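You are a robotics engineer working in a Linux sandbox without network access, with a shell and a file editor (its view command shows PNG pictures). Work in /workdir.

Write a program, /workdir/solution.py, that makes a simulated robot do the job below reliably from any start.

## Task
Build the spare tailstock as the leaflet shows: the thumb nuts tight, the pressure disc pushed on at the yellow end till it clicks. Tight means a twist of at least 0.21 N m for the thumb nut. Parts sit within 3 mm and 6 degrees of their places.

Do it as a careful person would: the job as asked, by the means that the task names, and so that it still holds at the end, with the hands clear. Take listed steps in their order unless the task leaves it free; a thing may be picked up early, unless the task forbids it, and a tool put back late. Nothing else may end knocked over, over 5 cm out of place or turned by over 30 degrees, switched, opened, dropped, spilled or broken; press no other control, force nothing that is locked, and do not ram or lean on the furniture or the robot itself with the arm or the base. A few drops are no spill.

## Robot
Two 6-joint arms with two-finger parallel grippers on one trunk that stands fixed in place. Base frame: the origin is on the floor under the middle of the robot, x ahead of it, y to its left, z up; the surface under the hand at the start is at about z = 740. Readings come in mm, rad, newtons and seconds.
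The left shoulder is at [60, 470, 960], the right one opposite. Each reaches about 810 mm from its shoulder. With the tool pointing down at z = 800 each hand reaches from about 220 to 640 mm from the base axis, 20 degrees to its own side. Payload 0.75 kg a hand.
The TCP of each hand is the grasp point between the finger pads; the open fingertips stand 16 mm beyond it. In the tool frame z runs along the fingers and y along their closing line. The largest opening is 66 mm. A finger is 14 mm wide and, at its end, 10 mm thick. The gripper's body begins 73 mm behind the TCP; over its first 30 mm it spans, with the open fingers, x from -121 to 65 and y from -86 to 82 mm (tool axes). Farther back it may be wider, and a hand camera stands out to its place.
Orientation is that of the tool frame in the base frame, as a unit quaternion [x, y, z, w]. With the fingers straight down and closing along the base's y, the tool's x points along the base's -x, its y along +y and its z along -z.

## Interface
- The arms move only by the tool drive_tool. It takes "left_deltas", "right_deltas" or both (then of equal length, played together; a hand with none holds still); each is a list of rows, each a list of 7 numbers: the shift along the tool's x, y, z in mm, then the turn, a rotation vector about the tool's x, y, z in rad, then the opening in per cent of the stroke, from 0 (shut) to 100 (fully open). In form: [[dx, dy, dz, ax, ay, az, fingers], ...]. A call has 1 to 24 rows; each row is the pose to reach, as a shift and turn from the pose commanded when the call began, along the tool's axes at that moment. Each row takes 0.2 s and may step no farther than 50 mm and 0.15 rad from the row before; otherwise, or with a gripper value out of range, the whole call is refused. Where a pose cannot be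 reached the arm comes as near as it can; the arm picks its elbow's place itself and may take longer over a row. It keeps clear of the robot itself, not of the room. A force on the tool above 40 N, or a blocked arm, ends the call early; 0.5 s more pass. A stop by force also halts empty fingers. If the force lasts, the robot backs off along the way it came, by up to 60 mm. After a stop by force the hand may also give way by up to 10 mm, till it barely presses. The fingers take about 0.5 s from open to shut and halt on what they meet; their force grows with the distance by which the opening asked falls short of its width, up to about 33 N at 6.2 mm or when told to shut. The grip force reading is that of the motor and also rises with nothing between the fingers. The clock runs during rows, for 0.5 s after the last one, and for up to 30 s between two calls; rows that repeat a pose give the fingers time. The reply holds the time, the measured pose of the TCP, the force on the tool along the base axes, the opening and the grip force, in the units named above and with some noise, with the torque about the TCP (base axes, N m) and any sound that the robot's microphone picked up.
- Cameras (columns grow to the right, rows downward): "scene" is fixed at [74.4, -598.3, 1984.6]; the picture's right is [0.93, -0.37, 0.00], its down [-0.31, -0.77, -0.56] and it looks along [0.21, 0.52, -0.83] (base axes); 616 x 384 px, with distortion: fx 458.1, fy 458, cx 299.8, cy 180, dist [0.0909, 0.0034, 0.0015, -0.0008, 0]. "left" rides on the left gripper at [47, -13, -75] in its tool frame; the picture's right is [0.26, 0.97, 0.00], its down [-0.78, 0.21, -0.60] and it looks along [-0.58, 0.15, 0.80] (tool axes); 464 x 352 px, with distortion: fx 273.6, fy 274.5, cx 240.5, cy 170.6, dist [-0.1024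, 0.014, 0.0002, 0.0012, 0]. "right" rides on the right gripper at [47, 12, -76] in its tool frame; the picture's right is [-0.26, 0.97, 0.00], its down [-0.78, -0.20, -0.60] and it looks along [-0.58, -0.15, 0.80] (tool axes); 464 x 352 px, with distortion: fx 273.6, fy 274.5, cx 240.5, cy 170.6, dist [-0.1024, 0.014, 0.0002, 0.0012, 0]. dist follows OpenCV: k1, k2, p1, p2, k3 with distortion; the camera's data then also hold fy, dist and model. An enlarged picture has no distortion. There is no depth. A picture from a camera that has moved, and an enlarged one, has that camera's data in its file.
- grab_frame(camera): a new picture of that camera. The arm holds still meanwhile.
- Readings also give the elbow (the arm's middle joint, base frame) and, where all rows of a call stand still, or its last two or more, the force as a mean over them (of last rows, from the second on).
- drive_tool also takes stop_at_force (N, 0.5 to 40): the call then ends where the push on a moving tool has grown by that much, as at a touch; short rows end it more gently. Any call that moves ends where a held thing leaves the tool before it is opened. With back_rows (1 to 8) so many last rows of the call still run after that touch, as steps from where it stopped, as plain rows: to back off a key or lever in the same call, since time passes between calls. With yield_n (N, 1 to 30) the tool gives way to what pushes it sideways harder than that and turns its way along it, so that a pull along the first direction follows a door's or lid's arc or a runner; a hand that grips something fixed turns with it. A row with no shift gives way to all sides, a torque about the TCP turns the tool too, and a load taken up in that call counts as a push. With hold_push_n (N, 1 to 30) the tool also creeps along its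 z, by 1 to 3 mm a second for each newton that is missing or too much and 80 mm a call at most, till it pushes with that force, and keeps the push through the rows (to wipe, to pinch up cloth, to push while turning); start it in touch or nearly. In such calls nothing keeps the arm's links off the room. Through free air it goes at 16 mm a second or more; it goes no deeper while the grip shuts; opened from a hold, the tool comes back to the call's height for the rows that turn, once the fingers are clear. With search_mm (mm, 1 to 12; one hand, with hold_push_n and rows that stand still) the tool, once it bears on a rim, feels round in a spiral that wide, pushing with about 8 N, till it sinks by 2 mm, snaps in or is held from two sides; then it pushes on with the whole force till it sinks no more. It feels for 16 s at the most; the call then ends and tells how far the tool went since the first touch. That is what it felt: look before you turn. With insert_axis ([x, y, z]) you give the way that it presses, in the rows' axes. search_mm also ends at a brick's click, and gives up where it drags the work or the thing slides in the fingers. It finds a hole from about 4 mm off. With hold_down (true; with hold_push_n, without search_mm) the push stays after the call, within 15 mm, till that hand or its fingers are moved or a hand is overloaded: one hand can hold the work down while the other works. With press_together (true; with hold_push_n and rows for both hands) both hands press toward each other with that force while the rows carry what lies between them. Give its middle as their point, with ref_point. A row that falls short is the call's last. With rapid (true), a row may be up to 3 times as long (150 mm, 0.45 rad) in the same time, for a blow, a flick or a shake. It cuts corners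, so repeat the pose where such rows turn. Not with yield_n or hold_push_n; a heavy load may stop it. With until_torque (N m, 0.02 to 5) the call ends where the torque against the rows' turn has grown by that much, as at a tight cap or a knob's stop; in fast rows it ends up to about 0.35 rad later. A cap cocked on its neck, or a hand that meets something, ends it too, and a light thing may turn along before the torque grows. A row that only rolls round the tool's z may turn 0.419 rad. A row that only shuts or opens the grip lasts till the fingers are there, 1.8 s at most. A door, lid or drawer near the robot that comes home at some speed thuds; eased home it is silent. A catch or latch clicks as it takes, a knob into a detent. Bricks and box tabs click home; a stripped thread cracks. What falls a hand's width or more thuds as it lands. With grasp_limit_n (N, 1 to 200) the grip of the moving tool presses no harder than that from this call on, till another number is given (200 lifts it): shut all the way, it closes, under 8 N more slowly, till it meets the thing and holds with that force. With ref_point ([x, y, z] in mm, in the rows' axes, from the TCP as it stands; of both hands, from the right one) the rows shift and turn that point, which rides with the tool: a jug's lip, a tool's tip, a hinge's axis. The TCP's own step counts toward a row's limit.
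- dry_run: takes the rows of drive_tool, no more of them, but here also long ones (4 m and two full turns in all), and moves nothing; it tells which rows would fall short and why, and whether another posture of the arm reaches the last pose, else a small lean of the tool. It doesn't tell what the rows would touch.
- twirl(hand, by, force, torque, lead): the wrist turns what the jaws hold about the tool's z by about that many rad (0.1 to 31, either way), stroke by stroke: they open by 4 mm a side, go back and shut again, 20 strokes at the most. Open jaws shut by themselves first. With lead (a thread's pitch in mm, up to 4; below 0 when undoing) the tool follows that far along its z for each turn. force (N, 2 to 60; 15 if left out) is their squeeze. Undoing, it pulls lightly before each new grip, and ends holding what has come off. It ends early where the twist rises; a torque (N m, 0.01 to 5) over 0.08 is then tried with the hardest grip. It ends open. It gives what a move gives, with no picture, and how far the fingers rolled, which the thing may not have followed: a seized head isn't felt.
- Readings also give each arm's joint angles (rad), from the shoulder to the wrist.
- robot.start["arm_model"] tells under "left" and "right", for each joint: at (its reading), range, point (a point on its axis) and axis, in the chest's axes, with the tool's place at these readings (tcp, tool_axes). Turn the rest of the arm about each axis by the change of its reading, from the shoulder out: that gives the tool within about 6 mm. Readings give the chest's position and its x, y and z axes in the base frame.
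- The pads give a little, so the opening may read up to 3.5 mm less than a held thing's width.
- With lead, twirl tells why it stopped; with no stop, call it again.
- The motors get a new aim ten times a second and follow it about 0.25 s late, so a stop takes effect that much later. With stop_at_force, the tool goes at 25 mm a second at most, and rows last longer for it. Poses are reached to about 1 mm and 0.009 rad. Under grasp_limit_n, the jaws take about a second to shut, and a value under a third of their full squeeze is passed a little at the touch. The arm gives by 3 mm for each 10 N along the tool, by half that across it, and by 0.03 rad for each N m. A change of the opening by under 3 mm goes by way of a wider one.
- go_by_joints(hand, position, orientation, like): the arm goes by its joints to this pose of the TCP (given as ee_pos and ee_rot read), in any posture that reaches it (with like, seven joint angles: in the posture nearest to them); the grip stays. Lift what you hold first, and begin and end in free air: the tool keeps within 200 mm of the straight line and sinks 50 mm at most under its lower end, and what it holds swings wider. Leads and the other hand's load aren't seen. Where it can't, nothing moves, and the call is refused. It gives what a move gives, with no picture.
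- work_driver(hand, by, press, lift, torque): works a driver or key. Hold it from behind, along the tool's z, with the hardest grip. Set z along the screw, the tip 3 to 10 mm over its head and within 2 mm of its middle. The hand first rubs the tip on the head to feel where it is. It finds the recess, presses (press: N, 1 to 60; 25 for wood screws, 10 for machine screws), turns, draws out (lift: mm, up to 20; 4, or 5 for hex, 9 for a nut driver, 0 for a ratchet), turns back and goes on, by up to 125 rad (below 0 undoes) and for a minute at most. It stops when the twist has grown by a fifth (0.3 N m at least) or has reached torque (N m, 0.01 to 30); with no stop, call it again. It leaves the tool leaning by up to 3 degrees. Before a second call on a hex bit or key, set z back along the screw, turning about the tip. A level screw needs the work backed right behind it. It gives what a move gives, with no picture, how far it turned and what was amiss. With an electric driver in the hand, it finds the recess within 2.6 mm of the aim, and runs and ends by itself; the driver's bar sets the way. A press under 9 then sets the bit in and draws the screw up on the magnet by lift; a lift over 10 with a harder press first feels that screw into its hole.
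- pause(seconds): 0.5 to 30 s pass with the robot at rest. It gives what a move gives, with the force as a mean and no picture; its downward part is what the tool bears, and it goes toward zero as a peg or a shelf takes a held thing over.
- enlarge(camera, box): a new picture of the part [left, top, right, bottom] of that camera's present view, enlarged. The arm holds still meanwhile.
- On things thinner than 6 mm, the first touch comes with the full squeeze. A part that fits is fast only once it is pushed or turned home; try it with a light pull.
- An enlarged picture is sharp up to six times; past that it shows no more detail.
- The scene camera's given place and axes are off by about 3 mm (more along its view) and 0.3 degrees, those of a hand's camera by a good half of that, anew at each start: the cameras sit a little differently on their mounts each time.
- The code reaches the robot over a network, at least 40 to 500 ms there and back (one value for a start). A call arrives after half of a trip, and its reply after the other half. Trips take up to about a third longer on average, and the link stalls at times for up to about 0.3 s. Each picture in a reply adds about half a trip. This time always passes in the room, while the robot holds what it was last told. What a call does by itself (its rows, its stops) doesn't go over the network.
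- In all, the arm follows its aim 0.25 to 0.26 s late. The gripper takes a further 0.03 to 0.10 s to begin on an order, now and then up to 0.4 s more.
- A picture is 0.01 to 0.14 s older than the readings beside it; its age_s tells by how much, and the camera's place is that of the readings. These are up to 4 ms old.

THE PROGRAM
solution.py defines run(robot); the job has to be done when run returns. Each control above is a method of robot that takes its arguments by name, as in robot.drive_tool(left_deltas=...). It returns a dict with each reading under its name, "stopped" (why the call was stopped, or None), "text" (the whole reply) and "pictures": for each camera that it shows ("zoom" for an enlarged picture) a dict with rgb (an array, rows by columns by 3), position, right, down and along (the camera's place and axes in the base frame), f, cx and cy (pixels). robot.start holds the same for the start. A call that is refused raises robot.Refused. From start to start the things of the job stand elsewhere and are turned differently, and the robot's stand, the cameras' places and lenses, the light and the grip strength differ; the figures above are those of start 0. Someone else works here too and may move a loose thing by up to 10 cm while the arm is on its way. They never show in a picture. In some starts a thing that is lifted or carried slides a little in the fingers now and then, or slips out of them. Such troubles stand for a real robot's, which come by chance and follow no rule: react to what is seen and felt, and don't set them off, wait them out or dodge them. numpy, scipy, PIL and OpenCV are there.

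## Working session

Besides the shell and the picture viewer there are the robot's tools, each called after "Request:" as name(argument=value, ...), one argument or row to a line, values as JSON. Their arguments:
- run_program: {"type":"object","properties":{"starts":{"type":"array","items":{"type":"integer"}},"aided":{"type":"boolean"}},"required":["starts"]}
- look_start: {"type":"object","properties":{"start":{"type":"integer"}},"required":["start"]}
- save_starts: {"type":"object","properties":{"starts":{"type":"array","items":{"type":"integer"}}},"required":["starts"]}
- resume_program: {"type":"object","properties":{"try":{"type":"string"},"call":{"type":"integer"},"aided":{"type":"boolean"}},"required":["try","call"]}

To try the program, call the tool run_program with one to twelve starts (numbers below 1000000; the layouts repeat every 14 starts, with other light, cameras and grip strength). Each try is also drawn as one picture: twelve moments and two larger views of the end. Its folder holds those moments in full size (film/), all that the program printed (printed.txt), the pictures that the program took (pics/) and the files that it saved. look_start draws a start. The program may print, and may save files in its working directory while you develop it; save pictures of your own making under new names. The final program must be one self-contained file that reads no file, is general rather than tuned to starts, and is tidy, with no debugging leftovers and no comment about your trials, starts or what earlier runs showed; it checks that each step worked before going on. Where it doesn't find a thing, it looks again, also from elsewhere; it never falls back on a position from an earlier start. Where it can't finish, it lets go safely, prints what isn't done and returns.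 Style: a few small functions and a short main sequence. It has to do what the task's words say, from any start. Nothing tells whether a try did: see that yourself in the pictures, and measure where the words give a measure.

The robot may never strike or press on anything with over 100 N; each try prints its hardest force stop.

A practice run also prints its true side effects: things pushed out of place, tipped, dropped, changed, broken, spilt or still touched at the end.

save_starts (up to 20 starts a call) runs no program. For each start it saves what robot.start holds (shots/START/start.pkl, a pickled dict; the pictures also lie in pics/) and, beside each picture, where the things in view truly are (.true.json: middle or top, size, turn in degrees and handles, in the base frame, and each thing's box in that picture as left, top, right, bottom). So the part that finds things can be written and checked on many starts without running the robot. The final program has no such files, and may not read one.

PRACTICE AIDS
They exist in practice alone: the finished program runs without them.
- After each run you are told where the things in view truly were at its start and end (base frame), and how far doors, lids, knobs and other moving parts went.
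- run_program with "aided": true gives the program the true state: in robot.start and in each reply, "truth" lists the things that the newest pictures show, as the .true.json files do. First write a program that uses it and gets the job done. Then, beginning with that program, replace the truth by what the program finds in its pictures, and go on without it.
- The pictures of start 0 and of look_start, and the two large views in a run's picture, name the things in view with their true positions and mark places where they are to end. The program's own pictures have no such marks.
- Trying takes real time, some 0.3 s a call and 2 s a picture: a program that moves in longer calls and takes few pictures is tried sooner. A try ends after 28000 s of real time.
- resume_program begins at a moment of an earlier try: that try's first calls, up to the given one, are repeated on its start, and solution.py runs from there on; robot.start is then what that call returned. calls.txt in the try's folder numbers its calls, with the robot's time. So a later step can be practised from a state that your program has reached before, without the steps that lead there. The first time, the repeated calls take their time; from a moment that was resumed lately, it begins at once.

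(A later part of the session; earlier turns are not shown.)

```bash
cd /workdir; cat src/d_arm.py
```

```text
# ------------------------------------------------------------------ the arms

UPPER, FORE, WRIST, KINK = np.hypot(300, 59.55), 300.0, 199.7, np.arctan2(59.55, 300)
LINKS = [(np.eye(4), Z), (np.eye(4), Y), (pose((59.55, 0, 300), -HALF / 2 * Y), Y),
         (pose(200 * X), X), (pose(100 * X), Y), (pose(104.7 * X), X)]
FLANGE = pose(95 * X, HALF / 2 * Y)
LIMITS = np.array([[-2.9, -1.7, 0.1, -2.9, 0.25, -2.9], [2.9, 1.17, 2.6, 2.9, 2.1, 2.9]])
FULL_REACH, CLEAR_HEIGHT = 601, TABLE + 125
DOWN = turned(Y, HALF)


class Trouble(Exception):
    """Something that keeps a step from being done."""


def link_frames(shoulder, q):
    """The frames of the six links and of the tool."""
    frames = [pose(shoulder)]
    for (link, axis), angle in zip(LINKS, q):
        frames.append(frames[-1] @ link @ turned(axis, angle))
    return np.array([*frames[1:], frames[-1] @ FLANGE])


def solve(shoulder, T):
    """Joint angles for one or many tool poses, or as near as the arm reaches, and the reach that each asks for."""
    wrist = T[..., :3, 3] - WRIST * T[..., :3, 2] - shoulder
    reach, waist = norm(wrist), np.arctan2(wrist[..., 1], wrist[..., 0])
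    bend = np.arccos((reach.clip(50, FULL_REACH) ** 2 - UPPER ** 2 - FORE ** 2) / (2 * UPPER * FORE))
    lean = np.arccos(wrist[..., 2] / reach) - np.arctan2(FORE * np.sin(bend), UPPER + FORE * np.cos(bend))
    outward = np.stack([np.cos(waist), np.sin(waist), 0 * waist], -1)
    along = np.sin(lean + bend)[..., None] * outward + np.cos(lean + bend)[..., None] * Z
    across = np.cross(Z, outward)
    M = np.stack([along, across, np.cross(along, across)], -2) @ T[..., :3, :3]
    return np.stack([waist, lean - KINK, bend + KINK, np.arctan2(M[..., 1, 2], -M[..., 2, 2]),
                     np.arccos(M[..., 0, 2].clip(-1, 1)), np.arctan2(M[..., 0, 1], -M[..., 0, 0])], -1), reach


def pieces_of(six, shift, turn):
    return int(max(norm(six[:3]) / shift, norm(six[3:]) / turn)) + 1


def straight(start, end, step=35):
    """Poses along a straight way, without the first."""
    way = twist(inv(start) @ end)
    count = pieces_of(way, step, 0.1)
    return [start @ untwist(way * (k + 1) / count) for k in range(count)]


class Arm:
    """One arm: where its tool truly is, and moves that allow for the errors and the friction of its joints."""

    def __init__(self, bench, side):
        self.bench, self.robot, self.belief, self.side = bench, bench.robot, bench.belief, side
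        self.sign = 1 if side == 'left' else -1
        self.shoulder = np.array([60, 470 * self.sign, 960])
        self.offsets, self.slack = self.belief.free.pop(), self.belief.free.pop()
        self.belief.renew(self.offsets, np.full(6, 0.035))
        self.q, self.opening, self.held, self.parked = np.zeros(6), 100, None, False
        self.learnt, self.doubt = np.zeros(15), np.diag(np.repeat([3, 0.004, 0.002], [3, 6, 6]) ** 2)
        self.read(self.robot.start)
        self.lose_command()
        picture = self.robot.start['pictures'][side]
        self.camera = Camera(bench, side).put(inv(self.pose) @ frame_of(picture), loose(2, 0.005), self)

    def read(self, reply):
        self.angles = reply[f'{self.side}_joint angles']
        q = np.delete(self.angles, 2) * [-self.sign, 1, 1, -self.sign, 1, -self.sign]
        self.belief.renew(self.slack, np.full(6, 0.002), 0.97 * np.exp(-norm(q - self.q) / 0.4))
        self.q, self.width = q, reply[f'{self.side}_gripper_width']

    @property
    def error(self):
        return self.belief.mean[self.offsets] + self.belief.mean[self.slack]

    @property
    def frames(self):
        return cached_frames(tuple(self.shoulder), tuple(self.q + self.error))

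    @property
    def pose(self):
        return self.frames[-1]

    @property
    def centre(self):
        return self.pose[:3, 3]

    @property
    def kind(self):
        return hand(round(self.width * 2) / 2)

    def solids(self):
        return [(self.kind, self.pose), (UPPER_ARM, self.frames[1]), (FOREARM, self.frames[2])]

    def motion(self, about):
        axes = np.array([frame[:3, :3] @ axis for frame, (_, axis) in zip(self.frames, LINKS)])
        out = np.zeros((6, len(self.belief.mean)))
        out[:, self.offsets] = out[:, self.slack] = np.c_[np.cross(axes, about - self.frames[:6, :3, 3]), axes].T
        return out

    def joints(self, T):
        """The readings at which the tool is truly at this pose."""
        return solve(self.shoulder, np.array(T))[0] - self.error

    def aim(self, q, way=0):
        """The command that brings the joints to these readings when they move that way (1, -1, or 0 at rest)."""
        out = UPPER * np.sin(q[1] + KINK) + FORE * np.sin(q[1] + q[2]) - 500
        sag = np.array([0, 25 + 0.058 * out, 5, 0, 2, 0]) / 1000
        friction = np.array([2.5, 19 + 0.024 * out, 9, 3, 5, 3]) / 1000
        shift, lift, drag = np.split(self.learnt, [3, 9])
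        return shifted(link_frames(self.shoulder, q - sag + lift + way * (friction + drag))[-1], shift)

    def learn(self, miss, way, distance):
        """Put the miss of the joints down to a shift of the aim, to their sag and to their friction."""
        J = self.motion(self.centre)[:, self.offsets]
        miss, causes = J @ miss, np.c_[np.eye(6, 3), J, J * way]
        noise = np.diag(loose(0.7, 0.004) ** 2) + (J * np.where(way, 0.001, 0.01) ** 2) @ J.T
        jump = max(miss[:3] @ miss[:3] - 9, 0.05)
        self.doubt += np.diag(np.repeat([jump, 0.002 ** 2 * min(distance, 1), 0.0002 ** 2], [3, 6, 6]))
        gain = self.doubt @ causes.T @ np.linalg.inv(causes @ self.doubt @ causes.T + noise)
        self.learnt, self.doubt = self.learnt - gain @ miss, self.doubt - gain @ causes @ self.doubt

    def lose_command(self):
        self.command, self.adrift = self.aim(self.q), True

    def regain_command(self):
        """Rise a little, in free air, and so make the commanded pose a known one again."""
        T = self.aim(self.joints(shifted(self.pose, 25 * Z)))
        try:
            self.read(self.robot.go_by_joints(hand=self.side, position=T[:3, 3].tolist(), like=self.angles,
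                                              orientation=Rotation.from_matrix(T[:3, :3]).as_quat().tolist()))
            self.command, self.adrift = T, False
        except self.robot.Refused:
            pass

    def send(self, commands, **options):
        """Play commanded poses; tells whether they ran to their end."""
        rows = []
        for T in commands:
            last = rows[-1] if rows else self.command
            way = twist(inv(last) @ T)
            count = pieces_of(way, 48, 0.14)
            rows += [last @ untwist(way * (k + 1) / count) for k in range(count)]
        for first in range(0, len(rows), 24):
            deltas = [[*twist(inv(self.command) @ T).tolist(), self.opening] for T in rows[first:first + 24]]
            self.reply = self.robot.drive_tool(**{f'{self.side}_deltas': deltas}, **options)
            self.read(self.reply)
            self.command, self.parked = rows[first:first + 24][-1], False
            if self.reply['stopped']:
                self.command, self.adrift = link_frames(self.shoulder, self.q)[-1], True
                return False
        return True

    def follow(self, path, learn=True, **options):
        """Go through these joint readings, leading each joint by its friction, and come to rest without strain."""
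        steps = np.diff([self.q, *path], axis=0)
        ways = np.sign(steps) * (abs(steps) > 0.001 / len(path))
        commands = [self.aim(q, way) for q, way in zip(path, ways)]
        done = self.send([*commands, commands[-1], self.aim(path[-1])], **options)
        miss, distance = self.q - path[-1], abs(steps).sum(0).max()
        if done and learn and abs(miss).max() < 0.1:
            self.learn(miss, ways[-1], distance)
        return done

    def line(self, *poses, step=20, **options):
        legs = [straight(a, b, step) for a, b in zip([self.pose, *poses], poses)]
        return self.follow(self.joints(sum(legs, [])), **options)

    def settle(self, T, way, within):
        """Come to a pose in free air along a way; if it is missed sideways, draw back and come again."""
        for attempt in range(4):
            if not self.line(*[shifted(T, -8 * way)] * bool(attempt), T, step=5):
                return False
            if norm(np.cross(self.centre - T[:3, 3], way)) < within * (1 + attempt / 4):
                break
        return True

    def raised(self, T):
        """This pose, lifted till the hand and its load clear all that stands on the bench."""
        lowest = self.kind.bottom(T)
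        if self.held:
            lowest = min(lowest, self.held.kind.bottom(T @ inv(self.pose) @ self.held.pose))
        return shifted(T, Z * max(0, CLEAR_HEIGHT - lowest))

    def travel(self, T):
        """Go up, over and down to a pose; where the hand has to turn, it does so away from the leaflet."""
        for other in self.bench.arms:
            if other is not self and not other.parked and not self.bench.parking:
                other.park()
        if self.adrift and (self.raised(self.pose)[2, 3] < self.centre[2] + 5 or self.line(self.raised(self.pose))):
            self.regain_command()
        ends = [self.raised(self.pose), self.raised(T)]
        turning = norm(twist(inv(self.pose) @ T)[3:]) > 0.4 or norm(self.centre - T[:3, 3]) > 200
        inner = [shifted(end, X * min(0, 500 - end[0, 3]) * turning) for end in ends]
        first, last = self.joints(inner)
        count = int(max(abs(last - first) / [0.075, 0.09, 0.12, 0.12, 0.12, 0.11])) + 1
        over = [self.raised(link_frames(self.shoulder, q + self.error)[-1]) for q in np.linspace(first, last, count + 1)]
        legs = [(self.pose, ends[0]), (ends[0], inner[0]), (inner[1], ends[1]), (ends[1], T)]
        up, back, out, down = [straight(a, b) if norm((a - b)[:3, 3]) > 1 else [] for a, b in legs]
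        return self.follow(self.joints(up + back + over[1:] + out + down))

    def park(self):
        """Go aside to where the arm hides least of the bench from the fixed camera."""
        def hiding(T):
            points = link_frames(self.shoulder, solve(self.shoulder, T)[0])[[1, 2, 4, 6], :3, 3]
            points = np.linspace(points[:-1], points[1:], 5).reshape(-1, 3)
            eye = self.bench.camera.pose[:3, 3]
            spots = eye + (points - eye) * (eye[2] - TABLE) / np.maximum(eye[2] - points[:, 2:], 50)
            return np.maximum(0, 110 - (abs(spots[:, :2] - [450, 40]) - [230, 560]).max(1)).sum()

        poses = [pose(self.shoulder, Z * self.sign * waist) @ pose((out, 0, -40)) @ DOWN
                 for waist, out in product((0.8, 1.1, 1.4, 1.7), (300, 380, 460))]
        self.bench.parking = True
        self.travel(min(poses, key=hiding))
        self.bench.parking, self.parked = False, True

    def sweep(self, T, way, radius):
        """Bear lightly toward a pose that something blocks, and circle about it, so that the load finds its way."""
        across = unit(np.cross(way, X))
        angles = np.linspace(0, 1.25 * FULL, 21)[:, None]
        circle = np.minimum(1, 0.35 + angles / 2) * (np.cos(angles) * across + np.sin(angles) * np.cross(way, across))
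        self.follow(self.joints([shifted(T, radius * shift) for shift in circle]), learn=False)

    def grip(self, width):
        self.opening = float(np.clip(100 * width / STROKE, 0, 100))
        self.send([self.command] * 3)


cached_frames = lru_cache(8)(link_frames)
```

```bash
cd /workdir; cat src/c_sight.py src/e_bench.py
```

```text
# ------------------------------------------------------------------ what is known, and how well

class Belief:
    """The errors of all joint readings, camera mounts and poses of things, kept by one Kalman filter."""

    def __init__(self, slots=30):
        self.mean, self.cov = np.zeros(6 * slots), np.zeros((6 * slots, 6 * slots))
        self.free = [slice(6 * i, 6 * i + 6) for i in range(slots)]

    def renew(self, slot, spread, keep=0.0):
        """Forget the six errors in this slot, all but the given share."""
        self.mean[slot] *= keep
        self.cov[slot] *= keep
        self.cov[:, slot] *= keep
        self.cov[slot, slot] += np.diag(np.square(spread)) * (1 - keep ** 2)


def loose(shift, turn):
    return np.repeat([shift, turn], 3)


def flat(shift, turn, height=0.1):
    return np.array([shift, shift, height, 0.001, 0.001, turn])


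class Body:
    """A thing or a camera that stands in the room or rides on a parent, at a pose that is not known exactly."""

    def __init__(self, belief, kind=None):
        self.belief, self.kind, self.slot = belief, kind, belief.free.pop()
        self.local = self.parent = self.seat = None

    def put(self, local, spread, parent=None):
        self.local, self.parent = local, parent
        self.pivot = apply(local, self.kind.centre) if self.kind else local[:3, 3]
        self.belief.renew(self.slot, spread)
        return self

    def loosen(self, spread):
        """Allow for a small unseen move."""
        self.belief.cov[self.slot, self.slot] += np.diag(np.square(spread))

    @property
    def base(self):
        return self.parent.pose if self.parent else np.eye(4)

    @property
    def pose(self):
        error = self.belief.mean[self.slot]
        return self.base @ pose(self.pivot + error[:3], error[3:]) @ shifted(self.local, -self.pivot)

    @property
    def centre(self):
        return apply(self.pose, self.kind.centre)

    def motion(self, about):
        """How each error of the belief shifts and turns this body at the given point."""
        out = self.parent.motion(about) if self.parent else np.zeros((6, len(self.belief.mean)))
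        base = self.base
        axes = base[:3, :3]
        out[:3, self.slot] = np.c_[axes, np.cross(axes.T, about - apply(base, self.pivot)).T]
        out[3:, self.slot] = np.c_[0 * axes, axes]
        return out


# ------------------------------------------------------------------ pictures

TRUST = np.array([1, 1, 0.7, 1, 1, 1, 0.3, 0, 1])
TINTED = np.eye(9, 4)


def frame_of(picture):
    u, _, v = np.linalg.svd(np.c_[picture['right'], picture['down'], picture['along']])
    T = pose(picture['position'])
    T[:3, :3] = u @ v
    return T


def lens_of(picture):
    return np.array([[picture['f'], 0, picture['cx'] - 0.5],
                     [0, picture.get('fy', picture['f']), picture['cy'] - 0.5], [0, 0, 1]])


def project(lens, points):
    pixels = points @ lens.T
    return pixels[..., :2] / np.maximum(pixels[..., 2:], 1e-3)


def on_level(frame, lens, pixels, height):
    """Where the rays of these pixels meet a level plane."""
    rays = np.c_[pixels, np.ones(len(pixels))] @ (frame[:3, :3] @ np.linalg.inv(lens)).T
    return frame[:3, 3] + rays * (height - frame[2, 3]) / np.minimum(rays[:, 2:], -1e-3)


def hues(colours):
    return np.log((colours[..., ::2] + 1.0) / (colours[..., 1:2] + 1.0))


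def bench_colour(picture):
    """The commonest hue where this camera looks at the bench, at a standard brightness."""
    rgb = cv2.blur(np.float32(picture['rgb']), (5, 5))
    rows, columns = np.nonzero(rgb.mean(2) > 60)
    spots = on_level(frame_of(picture), lens_of(picture), np.c_[columns, rows], TABLE)
    colours = rgb[rows, columns][(abs(spots[:, :2] - [450, 0]) < [200, 600]).all(1)]
    alike = (norm(hues(colours) - hue) < 0.03 for hue in hues(colours[::len(colours) // 60 + 1]))
    colour = np.median(colours[max(alike, key=np.sum)], 0)
    return colour * 140 / colour[1]


def exposure(rgb, colour):
    """How much brighter than the given colour the bench is in this picture."""
    rgb = cv2.blur(np.float32(rgb), (5, 5))[::4, ::4]
    bench = rgb[(norm(hues(rgb) - hues(colour)) < 0.035) & (rgb[..., 1] > 0.5 * colour[1])]
    return np.percentile(bench[:, 1], 65) / colour[1] if len(bench) > 200 else 1


def ramp(values, low, high):
    return np.clip((values - low) / (high - low), 0, 1)


class View:
    """One picture, with what is needed to lay the outlines of solids over it."""

    def __init__(self, picture, camera, aim=np.eye(4)):
        self.camera, self.aim, self.lens = camera, aim, lens_of(picture)
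        self.rgb = np.float32(picture['rgb'] / exposure(picture['rgb'], camera.colour))
        self.size = np.array(self.rgb.shape[1::-1])
        self.image = cv2.GaussianBlur(np.sqrt(self.rgb.clip(0) / 255), (0, 0), 0.6)
        shade = np.log((255 * self.image ** 2 + 10) / np.float32(camera.colour + 10))
        red, green, blue = cv2.split(shade)
        gold = ramp(green - blue, 0.26, 0.38) * ramp(red - green + 0.2 * ramp(green, 0.15, 0.3), 0.02, 0.08)
        self.tints = cv2.merge([ramp(green - red, 0.07, 0.19), gold, ramp(red - green, 0.06, 0.13) * (1 - gold),
                                ramp(green, 0, -1.3)])
        self.grey, self.light, self.fields = ramp(blue - red, 0.08, 0.16) * (1 - self.tints[..., GREEN]), green, []

    @property
    def frame(self):
        return self.camera.pose @ self.aim

    def pixels(self, points):
        return project(self.lens, apply(inv(self.frame), points))

    def field(self, level):
        """Gradients of the tints and the run of all edges, blurred by 2 ** level pixels."""
        if not self.fields:
            across, down = (cv2.Sobel(self.image, -1, *order) / 8 for order in ((1, 0), (0, 1)))
            run = np.dstack([(across ** 2 - down ** 2).sum(2), 2 * (across * down).sum(2)])
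            run *= 0.4 / (norm(run)[..., None] + 0.025 ** 2)
            slopes = [cv2.Sobel(self.tints, -1, *order) / 8 for order in ((1, 0), (0, 1))]
            self.fields = [cv2.GaussianBlur(np.dstack([*slopes, run]), (0, 0), 0.8)]
            self.fields.append(cv2.GaussianBlur(self.fields[0], (0, 0), 1.6) * 2)
        while len(self.fields) <= level:
            self.fields.append(cv2.GaussianBlur(self.fields[-1], (0, 0), 3)[::2, ::2] * 2)
        return self.fields[level], 2 ** max(level - 1, 0)

    def edges(self, solid, placed, others, about, step=4):
        """The visible edges of a placed solid: their pixels, normals, paints and flow under a small motion."""
        frame = self.frame
        T = inv(frame) @ placed
        eye = inv(T)[:3, 3]
        ends, share = solid.outline(eye, step * max(norm(eye - solid.centre), 80) / self.lens[0, 0])
        a, b = apply(T, solid.vertices[ends[:, 0]]), apply(T, solid.vertices[ends[:, 1]])
        points = a + (b - a) * share
        pixel = project(self.lens, points)
        inside = (points[:, 2] > 10) & (pixel > 3).all(1) & (pixel < self.size - 4).all(1)
        points, pixel, side = points[inside], pixel[inside], unit(np.cross(points, b - a)[inside])
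        rays = unit(np.vstack([points + 0.08 * side, points - 0.08 * side])) @ frame[:3, :3].T
        depth, normal, paint = first_hits(frame[:3, 3], rays, [(solid, placed), *others])
        depth, normal, paint = depth.reshape(2, -1) - norm(points), normal.reshape(2, -1, 3), paint.reshape(2, -1)
        differ = (abs(depth[0] - depth[1]) > 2) | (np.sum(normal[0] * normal[1], 1) < 0.88) | (paint[0] != paint[1])
        weight = TRUST[paint].min(0)
        shown = differ & (depth.max(0) > -0.6) & (abs(depth.min(0)) < 4) & (weight > 0)
        points, pixel = points[shown], pixel[shown]
        slope = (self.lens[:2] - pixel[:, :, None] * Z) / points[:, 2, None, None] @ frame[:3, :3].T
        lever = apply(frame, points) - about
        return SimpleNamespace(pixel=pixel, normal=unit(side[shown, :2]), paint=paint.T[shown], weight=weight[shown],
                               flow=np.dstack([slope, np.cross(lever[:, None], slope)]),
                               scale=self.lens[0, 0] / points[:, 2])

    def peaks(self, edges, reach):
        """Along each edge's normal: where the picture has edges, and how well their colours suit."""
        steps = np.arange(-reach - 2, reach + 2.1, 0.5)
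        spots = np.float32(edges.pixel[:, None] + steps[:, None] * edges.normal[:, None])
        along = np.float32(edges.normal[:, None, ::-1] * [1.2, -1.2])
        image = sum(cv2.remap(self.image, spots + k * along, None, cv2.INTER_CUBIC, None, cv2.BORDER_REPLICATE)
                    for k in (-1, 0, 1)) / 3
        slope = norm(image[:, 4:-2] - image[:, 2:-4])
        before, here, after = slope[:, :-2], slope[:, 1:-1], slope[:, 2:]
        peak = (here > before) & (here >= after)
        place = steps[4:-4] + peak * 0.25 * (after - before) / np.maximum(2 * here - after - before, 1e-6)
        tints = cv2.remap(self.tints, spots, None, cv2.INTER_LINEAR, None, cv2.BORDER_REPLICATE)
        ahead, behind = TINTED[edges.paint[:, 0]][:, None], TINTED[edges.paint[:, 1]][:, None]
        change = np.sum((tints[:, 8:] - tints[:, :-8]) * (ahead - behind), 2)
        same = np.sum(np.minimum(tints[:, 8:], tints[:, :-8]) * ahead, 2)
        plain = 1 - np.minimum(tints[:, 8:], tints[:, :-8])[..., :3].max(2)
        suits = np.where((ahead != behind).any(2), ramp(change, 0, 0.3), np.where(ahead.any(2), ramp(same, 0, 0.5), plain))
        return place, peak * suits * here ** 2 / (here ** 2 + 0.03 ** 2)

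    def search(self, edges, spread, draws=400):
        """The small motion within this spread that lays the edges best over the picture, and its merit."""
        some = slice(None, None, len(edges.pixel) // 120 + 1)
        pixel, normal, paint, weight = edges.pixel[some], edges.normal[some], edges.paint[some], edges.weight[some]
        change = TINTED[paint[:, 0]] - TINTED[paint[:, 1]]
        run = np.c_[normal[:, 0] ** 2 - normal[:, 1] ** 2, 2 * normal.prod(1)] * np.where(change.any(1), 0.3, 1)[:, None]
        wish = np.float32(np.c_[change * normal[:, :1], change * normal[:, 1:], run] * (weight / weight.sum())[:, None])
        root = np.linalg.cholesky(spread)
        flow = edges.flow[some].reshape(-1, 6) @ root
        _, sweep, turn = np.linalg.svd(flow / len(pixel) ** 0.5, full_matrices=False)
        root, flow = root @ turn.T, np.float32(flow @ turn.T)
        top = int(np.clip(np.log2(sweep[0] / 3), 0, 3))
        tries = RANDOM.normal(size=(draws, 6)) * 1.2
        for level in (top, *range(top, -1, -1), 0):
            field, shrink = self.field(level)
            spots = np.int32((np.float32(tries) @ flow.T + np.float32(pixel.ravel())) / shrink + 0.5)
            index = spots[:, 1::2].clip(0, len(field) - 1) * field.shape[1] + spots[:, ::2].clip(0, field.shape[1] - 1)
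            merit = 2.5 * field.reshape(-1, 10).take(index, 0).reshape(len(tries), -1) @ wish.ravel()
            order = np.argsort(np.sum(tries ** 2, 1) / 100 - merit)
            best = tries[order[:draws // 16]]
            stir = RANDOM.normal(size=(7 * len(best), 6)) * np.minimum(0.5, 0.6 * 2 ** level / (sweep + 1e-6))
            tries = np.vstack([best, np.repeat(best, 7, 0) + stir])
        return root @ best[0], merit[order[0]]


def first_hits(eye, rays, solids):
    depth, normal, paint = np.full(len(rays), 1e6), np.zeros((len(rays), 3)), np.full(len(rays), NOTHING)
    for solid, T in solids:
        near, facing, colour = solid.cast(apply(inv(T), eye), rays @ T[:3, :3])
        nearer = near < depth
        depth[nearer], normal[nearer], paint[nearer] = near[nearer], facing[nearer] @ T[:3, :3].T, colour[nearer]
    return depth, normal, paint


def nearest_edges(place, strength, shift, blur):
    pull = strength * np.exp(-0.5 * ((place - shift[:, None]) / blur) ** 2)
    total = pull.sum(1)
    return (pull * place).sum(1) / (total + 1e-9), total / (total + 0.15)


def fit(view, body, others, enough=0.45, search=True):
    """Lay a body over the picture and, if enough of its edges agree, learn from it.

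    Gives the share of the edges that agree, how many were in sight, and the pose found.
    """
    belief = body.belief
    before, about = belief.mean.copy(), body.centre
    link = body.motion(about) - view.camera.motion(about)
    ray = about - view.frame[:3, 3]
    bias = np.hypot(0.15, 0.6 * norm(ray) / view.lens[0, 0]) / body.kind.radius
    size_error = np.r_[ray * bias, 0, 0, 0]
    spread = link @ belief.cov @ link.T + np.diag(loose(0.12, bias) ** 2) + np.outer(size_error, size_error)
    gain = belief.cov @ link.T
    for blurs in [None] * search + [(2.5, 2, 1.5, 1.2), (1.2, 1, 0.8, 0.8)]:
        edges = view.edges(body.kind, body.pose, others, about)
        if edges.weight.sum() < 8:
            belief.mean = before
            return SimpleNamespace(share=0, seen=0, pose=body.pose)
        moved, step = link @ (belief.mean - before), np.zeros(6)
        if blurs is None:
            if np.einsum('nij,jk,nik', edges.flow, spread, edges.flow) / len(edges.flow) > 2 ** 2:
                step = view.search(edges, spread, 800)[0]
        else:
            rows = np.einsum('ni,nij->nj', edges.normal, edges.flow)
            peaks = view.peaks(edges, int(3 * blurs[0] + 1))
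            for blur in blurs:
                shift, agree = nearest_edges(*peaks, rows @ step, blur)
                weight = agree * edges.weight
                weight *= min(0.5, 30 / (weight.sum() + 1e-9)) / (0.4 ** 2 + (0.2 * edges.scale) ** 2)
                told = (rows.T * weight) @ rows
                step = np.linalg.solve(np.eye(6) + spread @ told, spread @ rows.T @ (weight * shift) - moved)
        belief.mean = before + gain @ np.linalg.solve(spread, moved + step)
    result = SimpleNamespace(share=np.average(agree, weights=edges.weight), seen=edges.weight.sum(), pose=body.pose)
    if result.share >= enough:
        belief.cov -= gain @ told @ np.linalg.solve(np.eye(6) + spread @ told, gain.T)
        belief.cov = (belief.cov + belief.cov.T) / 2
    else:
        belief.mean = before
    return result


# ------------------------------------------------------------------ the bench and its cameras

class Camera(Body):
    def __init__(self, bench, name):
        super().__init__(bench.belief)
        self.robot, self.name, self.first = bench.robot, name, bench.robot.start['pictures'][name]
        self.size, self.colour = np.array(self.first['rgb'].shape[1::-1]), None

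    def pixels(self, points):
        """Where points lie in the camera's own, distorted picture."""
        points = apply(inv(self.pose), points)
        plane = (points[:, :2] / points[:, 2:].clip(1)).clip(-1.2, 1.2)
        plane *= 1 + self.first['dist'][0] * norm(plane)[:, None] ** 2
        return project(lens_of(self.first), np.c_[plane, np.ones(len(plane))])

    def picture(self, points=None):
        """An enlarged picture that holds these points, as far as they are in view; else the whole view."""
        low, high = np.zeros(2), self.size
        if points is not None:
            pixels = self.pixels(points).clip(0, self.size)
            half = self.size * np.clip((np.ptp(pixels, axis=0) / self.size).max(), 1 / 6, 1) / 2
            middle = ((pixels.min(0) + pixels.max(0)) / 2).clip(half, self.size - half)
            low, high = middle - half, middle + half
        corners = np.r_[low, high].round().astype(int).tolist()
        picture = self.robot.enlarge(camera=self.name, box=corners)['pictures']['zoom']
        if self.colour is None:
            self.colour = bench_colour(picture)
        frame = self.pose
        return dict(picture, position=frame[:3, 3], right=frame[:3, 0], down=frame[:3, 1], along=frame[:3, 2])


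class Bench:
    """The robot, the things on the bench and all that is known of them."""

    def __init__(self, robot):
        self.robot, self.belief, self.parking = robot, Belief(), False
        self.things = [Body(self.belief, kind) for kind in KINDS for _ in range(kind.count)]
        self.plate = self.things[0]
        self.camera = Camera(self, 'scene')
        self.camera.put(frame_of(self.camera.first), np.zeros(6))
        self.arms = [Arm(self, side) for side in ('left', 'right')]

    def known(self, *kinds):
        return [thing for thing in self.things if thing.local is not None and thing.kind in (kinds or KINDS)]

    def lying(self, *kinds):
        """The known parts that are neither held nor built in."""
        return [thing for thing in self.known(*kinds) if not thing.parent and thing.kind not in FIXTURES]

    def solids(self, but=None):
        placed = [(thing.kind, thing.pose) for thing in self.known() if thing is not but]
        return placed + [solid for arm in self.arms if arm is not but for solid in arm.solids()]

    def cloud(self, but=None):
        return np.vstack([apply(thing.pose, thing.kind.cloud) for thing in self.known() if thing is not but])

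    def fit(self, view, body, **options):
        return fit(view, body, self.solids(but=body), **options)
```

```bash
cd /workdir; cat src/f_find.py src/g_plan.py
```

```text
# ------------------------------------------------------------------ finding things

def from_above(pictures, camera, low, high):
    """The pictures of one camera, joined into a view straight down with one pixel to a millimetre of bench."""
    frame = frame_of(pictures[0])
    x, y, z = frame[:3, 3]
    joined = dict(position=[x, y, z], right=-Y, down=-X, along=-Z, f=z - TABLE, cx=high[1] - y, cy=high[0] - x)
    aim, size = inv(frame) @ frame_of(joined), (int(high[1] - low[1]), int(high[0] - low[0]))
    total, weight = np.zeros((size[1], size[0], 3), np.float32) + 0.001 * camera.colour, 0.001
    for picture in pictures:
        warp = lens_of(joined) @ aim[:3, :3].T @ np.linalg.inv(lens_of(picture))
        inner = np.pad(np.ones(np.subtract(picture['rgb'].shape[:2], 4), np.uint8), 2)
        share = cv2.warpPerspective(cv2.distanceTransform(inner, cv2.DIST_L1, 3), warp, size)[..., None] ** 2
        rgb = np.float32(picture['rgb'] / exposure(picture['rgb'], camera.colour))
        total, weight = total + share * cv2.warpPerspective(rgb, warp, size, flags=cv2.INTER_CUBIC), weight + share
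    return View(dict(joined, rgb=total / weight), camera, aim)


def silhouette(canvas, solid, pixels):
    """Paint a solid, given the pixels of its vertices, on the canvas."""
    for piece in np.split(pixels, solid.splits):
        if abs(piece).max() < 8000:
            cv2.fillConvexPoly(canvas, cv2.convexHull(np.int32(piece * 8)), 1, shift=3)
    return canvas


def best_match(view, kind, placed, small, shrink):
    """How well the kind's silhouette suits a shrunken map of evidence, and the pose nearby where it suits best."""
    pixels = (view.pixels(apply(placed, kind.vertices)).clip(-300, 1500) + 0.5) / shrink - 0.5
    corner, reach = np.int32(pixels.min(0)) - 2, int((0.4 * kind.radius + 6) / shrink)
    size = np.int32(pixels.max(0)) + 4 - corner
    mask = silhouette(np.zeros(size[::-1], np.float32), kind, pixels - corner)
    around = cv2.warpAffine(small, np.c_[np.eye(2), reach - corner], (size + 2 * reach).tolist())
    _, score, _, at = cv2.minMaxLoc(cv2.matchTemplate(around, mask, cv2.TM_CCOEFF))
    return score / mask.var() / mask.size, shifted(placed, shrink * np.array([reach - at[1], reach - at[0], 0]))


def settled(fixtures, kind, placed):
    """The same pose, at the height of the bench or of the fixture that it is over."""
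    middle, lift = apply(placed, kind.centre), 0
    for fixture, back in fixtures:
        if kind not in FIXTURES and (abs(apply(back, middle)[:2]) < fixture.vertices.max(0)[:2]).all():
            lift = PLATE_TOP if fixture is PLATE else 18 if kind is SPINDLE else 9
    return shifted(placed, Z * (TABLE + lift - kind.bottom(placed)))


def guesses(view, kind, evidence, fixtures, wanted):
    """For the likeliest blobs of evidence, the poses at which the kind's silhouette suits them, with their scores."""
    smooth = cv2.blur(cv2.blur(evidence, (kind.girth,) * 2), (int(kind.radius),) * 2)
    smooth -= cv2.blur(evidence, (int(4 * kind.radius),) * 2)
    shrink = 1 + kind.girth // 14 + (kind.radius > 50)
    small = cv2.resize(evidence, None, None, 1 / shrink, 1 / shrink, cv2.INTER_AREA)
    for (fixture, back), turn in product(fixtures, (0, HALF)):
        if fixture is STAND and kind in ON_STAND:
            yield 0.45, inv(back) @ turned(Z, turn) @ pose(ON_STAND[kind], ON_SIDE)
    for _ in range(2 * wanted + 2):
        _, strength, _, seed = cv2.minMaxLoc(smooth)
        if strength < 0.06:
            return
        cv2.circle(smooth, seed, int(1.2 * kind.radius), 0, -1)
        found = []
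        for lie, span, _ in kind.lies:
            spot = on_level(view.frame, view.lens, [seed], apply(lie, kind.centre)[2])[0] * [1, 1, 0]
            headings = np.arange(0, max(span - 1e-3, 1e-3), HALF / (6 + 2 * int(kind.radius / 12)))
            tries = [best_match(view, kind, settled(fixtures, kind, pose(spot, Z * heading) @ lie), small, shrink)
                     for heading in headings]
            found += [(score, settled(fixtures, kind, placed)) for i, (score, placed) in enumerate(tries)
                      if score >= max(tries[i - 1][0], tries[(i + 1) % len(tries)][0])]
        best = max(score for score, _ in found)
        yield from [(score, placed) for score, placed in found if score > max(0.2, best * (0.5 if kind is NUT else 0.75))]


def evidence_for(bench, view, kind):
    """How much each pixel looks like the kind, leaving out the floor and the things already known."""
    steel = np.max([view.grey, ramp(view.light, 0.15, 0.3), 0.5 * ramp(view.light, -0.1, -0.4)], 0)
    evidence = np.max([steel if paint == STEEL else view.tints[..., paint] for paint in kind.colours], 0)
    if STEEL in kind.colours and view.camera is bench.camera:
        floor = (np.median(view.light, 1) < -0.2) & (np.arange(len(evidence)) > len(evidence) - 120)
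        evidence[np.maximum.accumulate(floor)] = 0
    known = np.zeros_like(evidence)
    for solid, placed in bench.solids():
        if solid not in FIXTURES or set(solid.colours) & set(kind.colours):
            silhouette(known, solid, view.pixels(apply(placed, solid.vertices)))
    return evidence * (1 - cv2.dilate(known, np.ones((5, 5))))


def find(bench, top, kind, view=None, hints=()):
    """Look for the missing things of a kind in a view from above; a finer view of the same moment may judge."""
    missing = [thing for thing in bench.things if thing.kind is kind and thing.local is None]
    view, others, ranked, found = view or top, bench.solids(), [], []
    fixtures = [(thing.kind, inv(thing.pose)) for thing in bench.known(*FIXTURES)]
    ideas = [*hints, *guesses(top, kind, evidence_for(bench, top, kind), fixtures, len(missing))] if missing else []
    for score, placed in ideas:
        trial = fit(view, missing[0].put(placed, flat(5, 0.15, 0.5)), others, enough=2)
        missing[0].local = None
        ranked.append((trial.share + score / 2, trial.pose))
    for merit, placed in sorted(ranked, key=lambda entry: -entry[0]):
        apart = [norm((thing.centre - apply(placed, kind.centre))[:2]) for thing in bench.known(kind)]
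        if missing and merit > (0.68 if kind in FIXTURES else 0.8) and min(apart, default=99) > 25:
            found.append(missing.pop(0).put(settled(fixtures, kind, placed), flat(7, 0.03, 0.3)))
            if view is not top:
                found[-1].loosen(flat(20, 0.2, 0))
                bench.fit(view, found[-1], enough=0, search=False)
    return found


def survey(bench):
    """With the arms aside, find all that lies on the bench with the fixed camera."""
    for arm in bench.arms:
        arm.park()
    tiles = [box((x - 145, x + 145), (y - 170, y + 170), [TABLE]) for x in (325, 585) for y in (-420, -110, 200, 510)]
    top = from_above([bench.camera.picture(tile) for tile in tiles], bench.camera, (180, -590), (730, 680))
    for thing in bench.lying():
        thing.local = None
    for kind in KINDS:
        find(bench, top, kind)


# ------------------------------------------------------------------ choosing grips

NEVER, RELAY, FRONT = 1e3, 2.0, 268


@lru_cache
def grips(kind):
    """The ways to hold a kind: the tool's poses in its frame, with widths and costs."""
    found = []
    for (point, depth, closing, width, cost), pitch in product(kind.holds, np.arange(0, FULL, HALF / 36)):
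        T = pose(point) @ turned(Z, HALF / 2 * closing[0]) @ turned(Y, pitch) @ pose(-depth * Z)
        if hand(width + 3, True).clearance(apply(inv(T), kind.cloud)).min() > 0.5:
            found.append(SimpleNamespace(pose=T, pad=depth * Z, width=width, cost=cost))
    return found


def askew(arm, tools, grip):
    """Tool poses, rolled a little about the pads where they are out of reach, and by how much.

    A part that is gripped so turns with the pads as they close.
    """
    outward = np.sum(unit(tools[:, :3, 3] - arm.shoulder) * tools[:, :3, 1], 1)
    excess = np.maximum(solve(arm.shoulder, tools)[1] - FULL_REACH + 12, 0)
    rolls = np.clip(-excess * outward / (WRIST * outward ** 2 + 5), -0.22, 0.22)
    return tools @ np.array([pose(grip.pad, roll * X) @ pose(-grip.pad) for roll in rolls]), abs(rolls)


def strain(arm, tools, width=STROKE):
    """How awkward each of these tool poses is for the arm, going by its joints, the bench and the leaflet."""
    costs, fair = np.full(tools.shape[:-2], NEVER), tools[..., 2, 2] < -0.35
    tools = tools[fair]
    q, reach = solve(arm.shoulder, tools)
    beyond = np.maximum(LIMITS[0] - q + arm.error, q - arm.error - LIMITS[1]).max(-1)
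    x, height = (tools[:, row, :3] @ hand(width, True).corners.T + tools[:, row, 3:] for row in (0, 2))
    height -= TABLE
    behind = (x - 0.35 * height).max(1) - np.maximum(590, tools[:, 0, 3] + 20)
    cost = 3 * (1 + tools[:, 2, 2]) + (np.maximum(reach - 550, 0) / 45) ** 2 + np.maximum(behind, 0) / 20
    cost += 2 * np.maximum(beyond + 0.2, 0) + 0.1 * np.maximum(20 - height[:, hand(width, True).corners[:, 2] < -30].min(1), 0)
    costs[fair] = np.where((reach > FULL_REACH - 2) | (beyond > 0) | (height.min(1) < 1.5), NEVER, cost)
    return costs


def gap(cloud, tool, width):
    """The least distance from the hand at this pose to other things."""
    near = apply(inv(tool), cloud[norm(cloud - tool[:3, 3]) < 210])
    return hand(width, True).clearance(np.vstack([near, 99 * Z])).min()


def relay_poses(cloud, kind):
    """Poses in which a part can be set down for a while, at roomy places that suit both arms."""
    free = np.ones((800, 1400), np.uint8)
    free[tuple((cloud[:, :2] + [0, 700]).clip(0, [799, 1399]).astype(int).T)] = 0
    room = cv2.distanceTransform(cv2.erode(free, np.ones((9, 9))), cv2.DIST_L2, 3)
    room[:FRONT] = 0
    spots = box(np.arange(280, 561, 10), np.arange(-330, 331, 10), [0])
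    for lie, span, steady in kind.lies:
        for heading in np.arange(0, span + 0.01, HALF / 6) if steady else []:
            footprint = apply(turned(Z, heading) @ lie, kind.cloud[::len(kind.cloud) // 80]) + 700 * Y
            least = room[tuple(np.int32(spots[:, None] + footprint)[..., :2].T)].min(0)
            merit = np.minimum(least, 36) - (abs(spots[:, 1]) + spots[:, 0]) / 8 - NEVER * (least < 8)
            for _ in range(4 if span else 7):
                if merit.max() > -NEVER / 2:
                    yield pose(spots[merit.argmax()], Z * heading) @ lie
                    merit[norm(spots - spots[merit.argmax()]) < 80] = -NEVER


def cheapest_route(costs, crowding):
    """The cheapest legs from station 0 to station 1; costs go by station, holder and symmetry."""
    checked = np.zeros(costs.shape, bool)
    while True:
        best = costs.min(2)
        total, ahead = dijkstra((best[:, None] + best).min(2) + RELAY, indices=1, return_predecessors=True)
        legs, here = [], 0
        while here != 1:
            legs.append((here, ahead[here], (best[here] + best[ahead[here]]).argmin()))
            here = ahead[here]
        ends = [(station, holder) for *stations, holder in legs for station in stations]
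        if total[0] > NEVER or all(checked[end][costs[end].argmin()] for end in ends):
            return total[0], legs
        for end in ends:
            while not checked[(entry := (*end, costs[end].argmin()))] and costs[entry] < NEVER:
                costs[entry] += crowding(*entry)
                checked[entry] = True


def plan(bench, thing, seat, relays=False):
    """The first leg of the easiest way to bring a part to its seat, directly or by setting it down in between."""
    kind, cloud = thing.kind, bench.cloud(but=thing)
    stations = np.array([thing.pose, bench.plate.pose @ seat.pose, *(relay_poses(cloud, kind) if relays else [])])
    poses, holders = stations[:, None] @ kind.symmetries, list(product(bench.arms, grips(kind)))
    entry = pose(seat.way * (seat.entries[0] + 5)) @ poses[1]
    costs = np.stack([strain(arm, poses @ grip.pose, grip.width + 10) + grip.cost / 2 for arm, grip in holders], 1)
    picks = [askew(arm, poses[0] @ grip.pose, grip) for arm, grip in holders]
    for h, ((arm, grip), (tools, rolls)) in enumerate(zip(holders, picks)):
        costs[0, h] = strain(arm, tools, grip.width + 10) + grip.cost / 2 + 13 * rolls
        costs[0, h] += 0.6 if arm.parked else 0.15 * norm((tools - arm.pose)[:, :3, :3], (1, 2))
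        costs[1, h] = np.maximum(costs[1, h], strain(arm, entry @ grip.pose, grip.width + 10))
        costs[1, h] += seat.upright * (1 + (entry @ grip.pose)[:, 2, 2])

    def crowding(station, holder, symmetry):
        grip = holders[holder][1]
        tool = poses[station, symmetry] @ grip.pose if station else picks[holder][0][symmetry]
        room = gap(cloud, tool, min(grip.width + (6 if station else 10), STROKE))
        return NEVER if room < -2 else (max(8 - room, 0) / 6) ** 3

    total, legs = cheapest_route(costs, crowding)
    if total > 2 * RELAY + 1.7 and not relays:
        return plan(bench, thing, seat, True)
    _, stop, holder = legs[0]
    start, end = costs[0, holder].argmin(), costs[stop, holder].argmin()
    return SimpleNamespace(cost=total, thing=thing, arm=holders[holder][0], grip=holders[holder][1], legs=len(legs),
                           pick=inv(thing.pose) @ picks[holder][0][start], start=kind.symmetries[start],
                           end=kind.symmetries[end] @ inv(kind.symmetries[start]),
                           relay=stations[stop] if stop != 1 else None)
```

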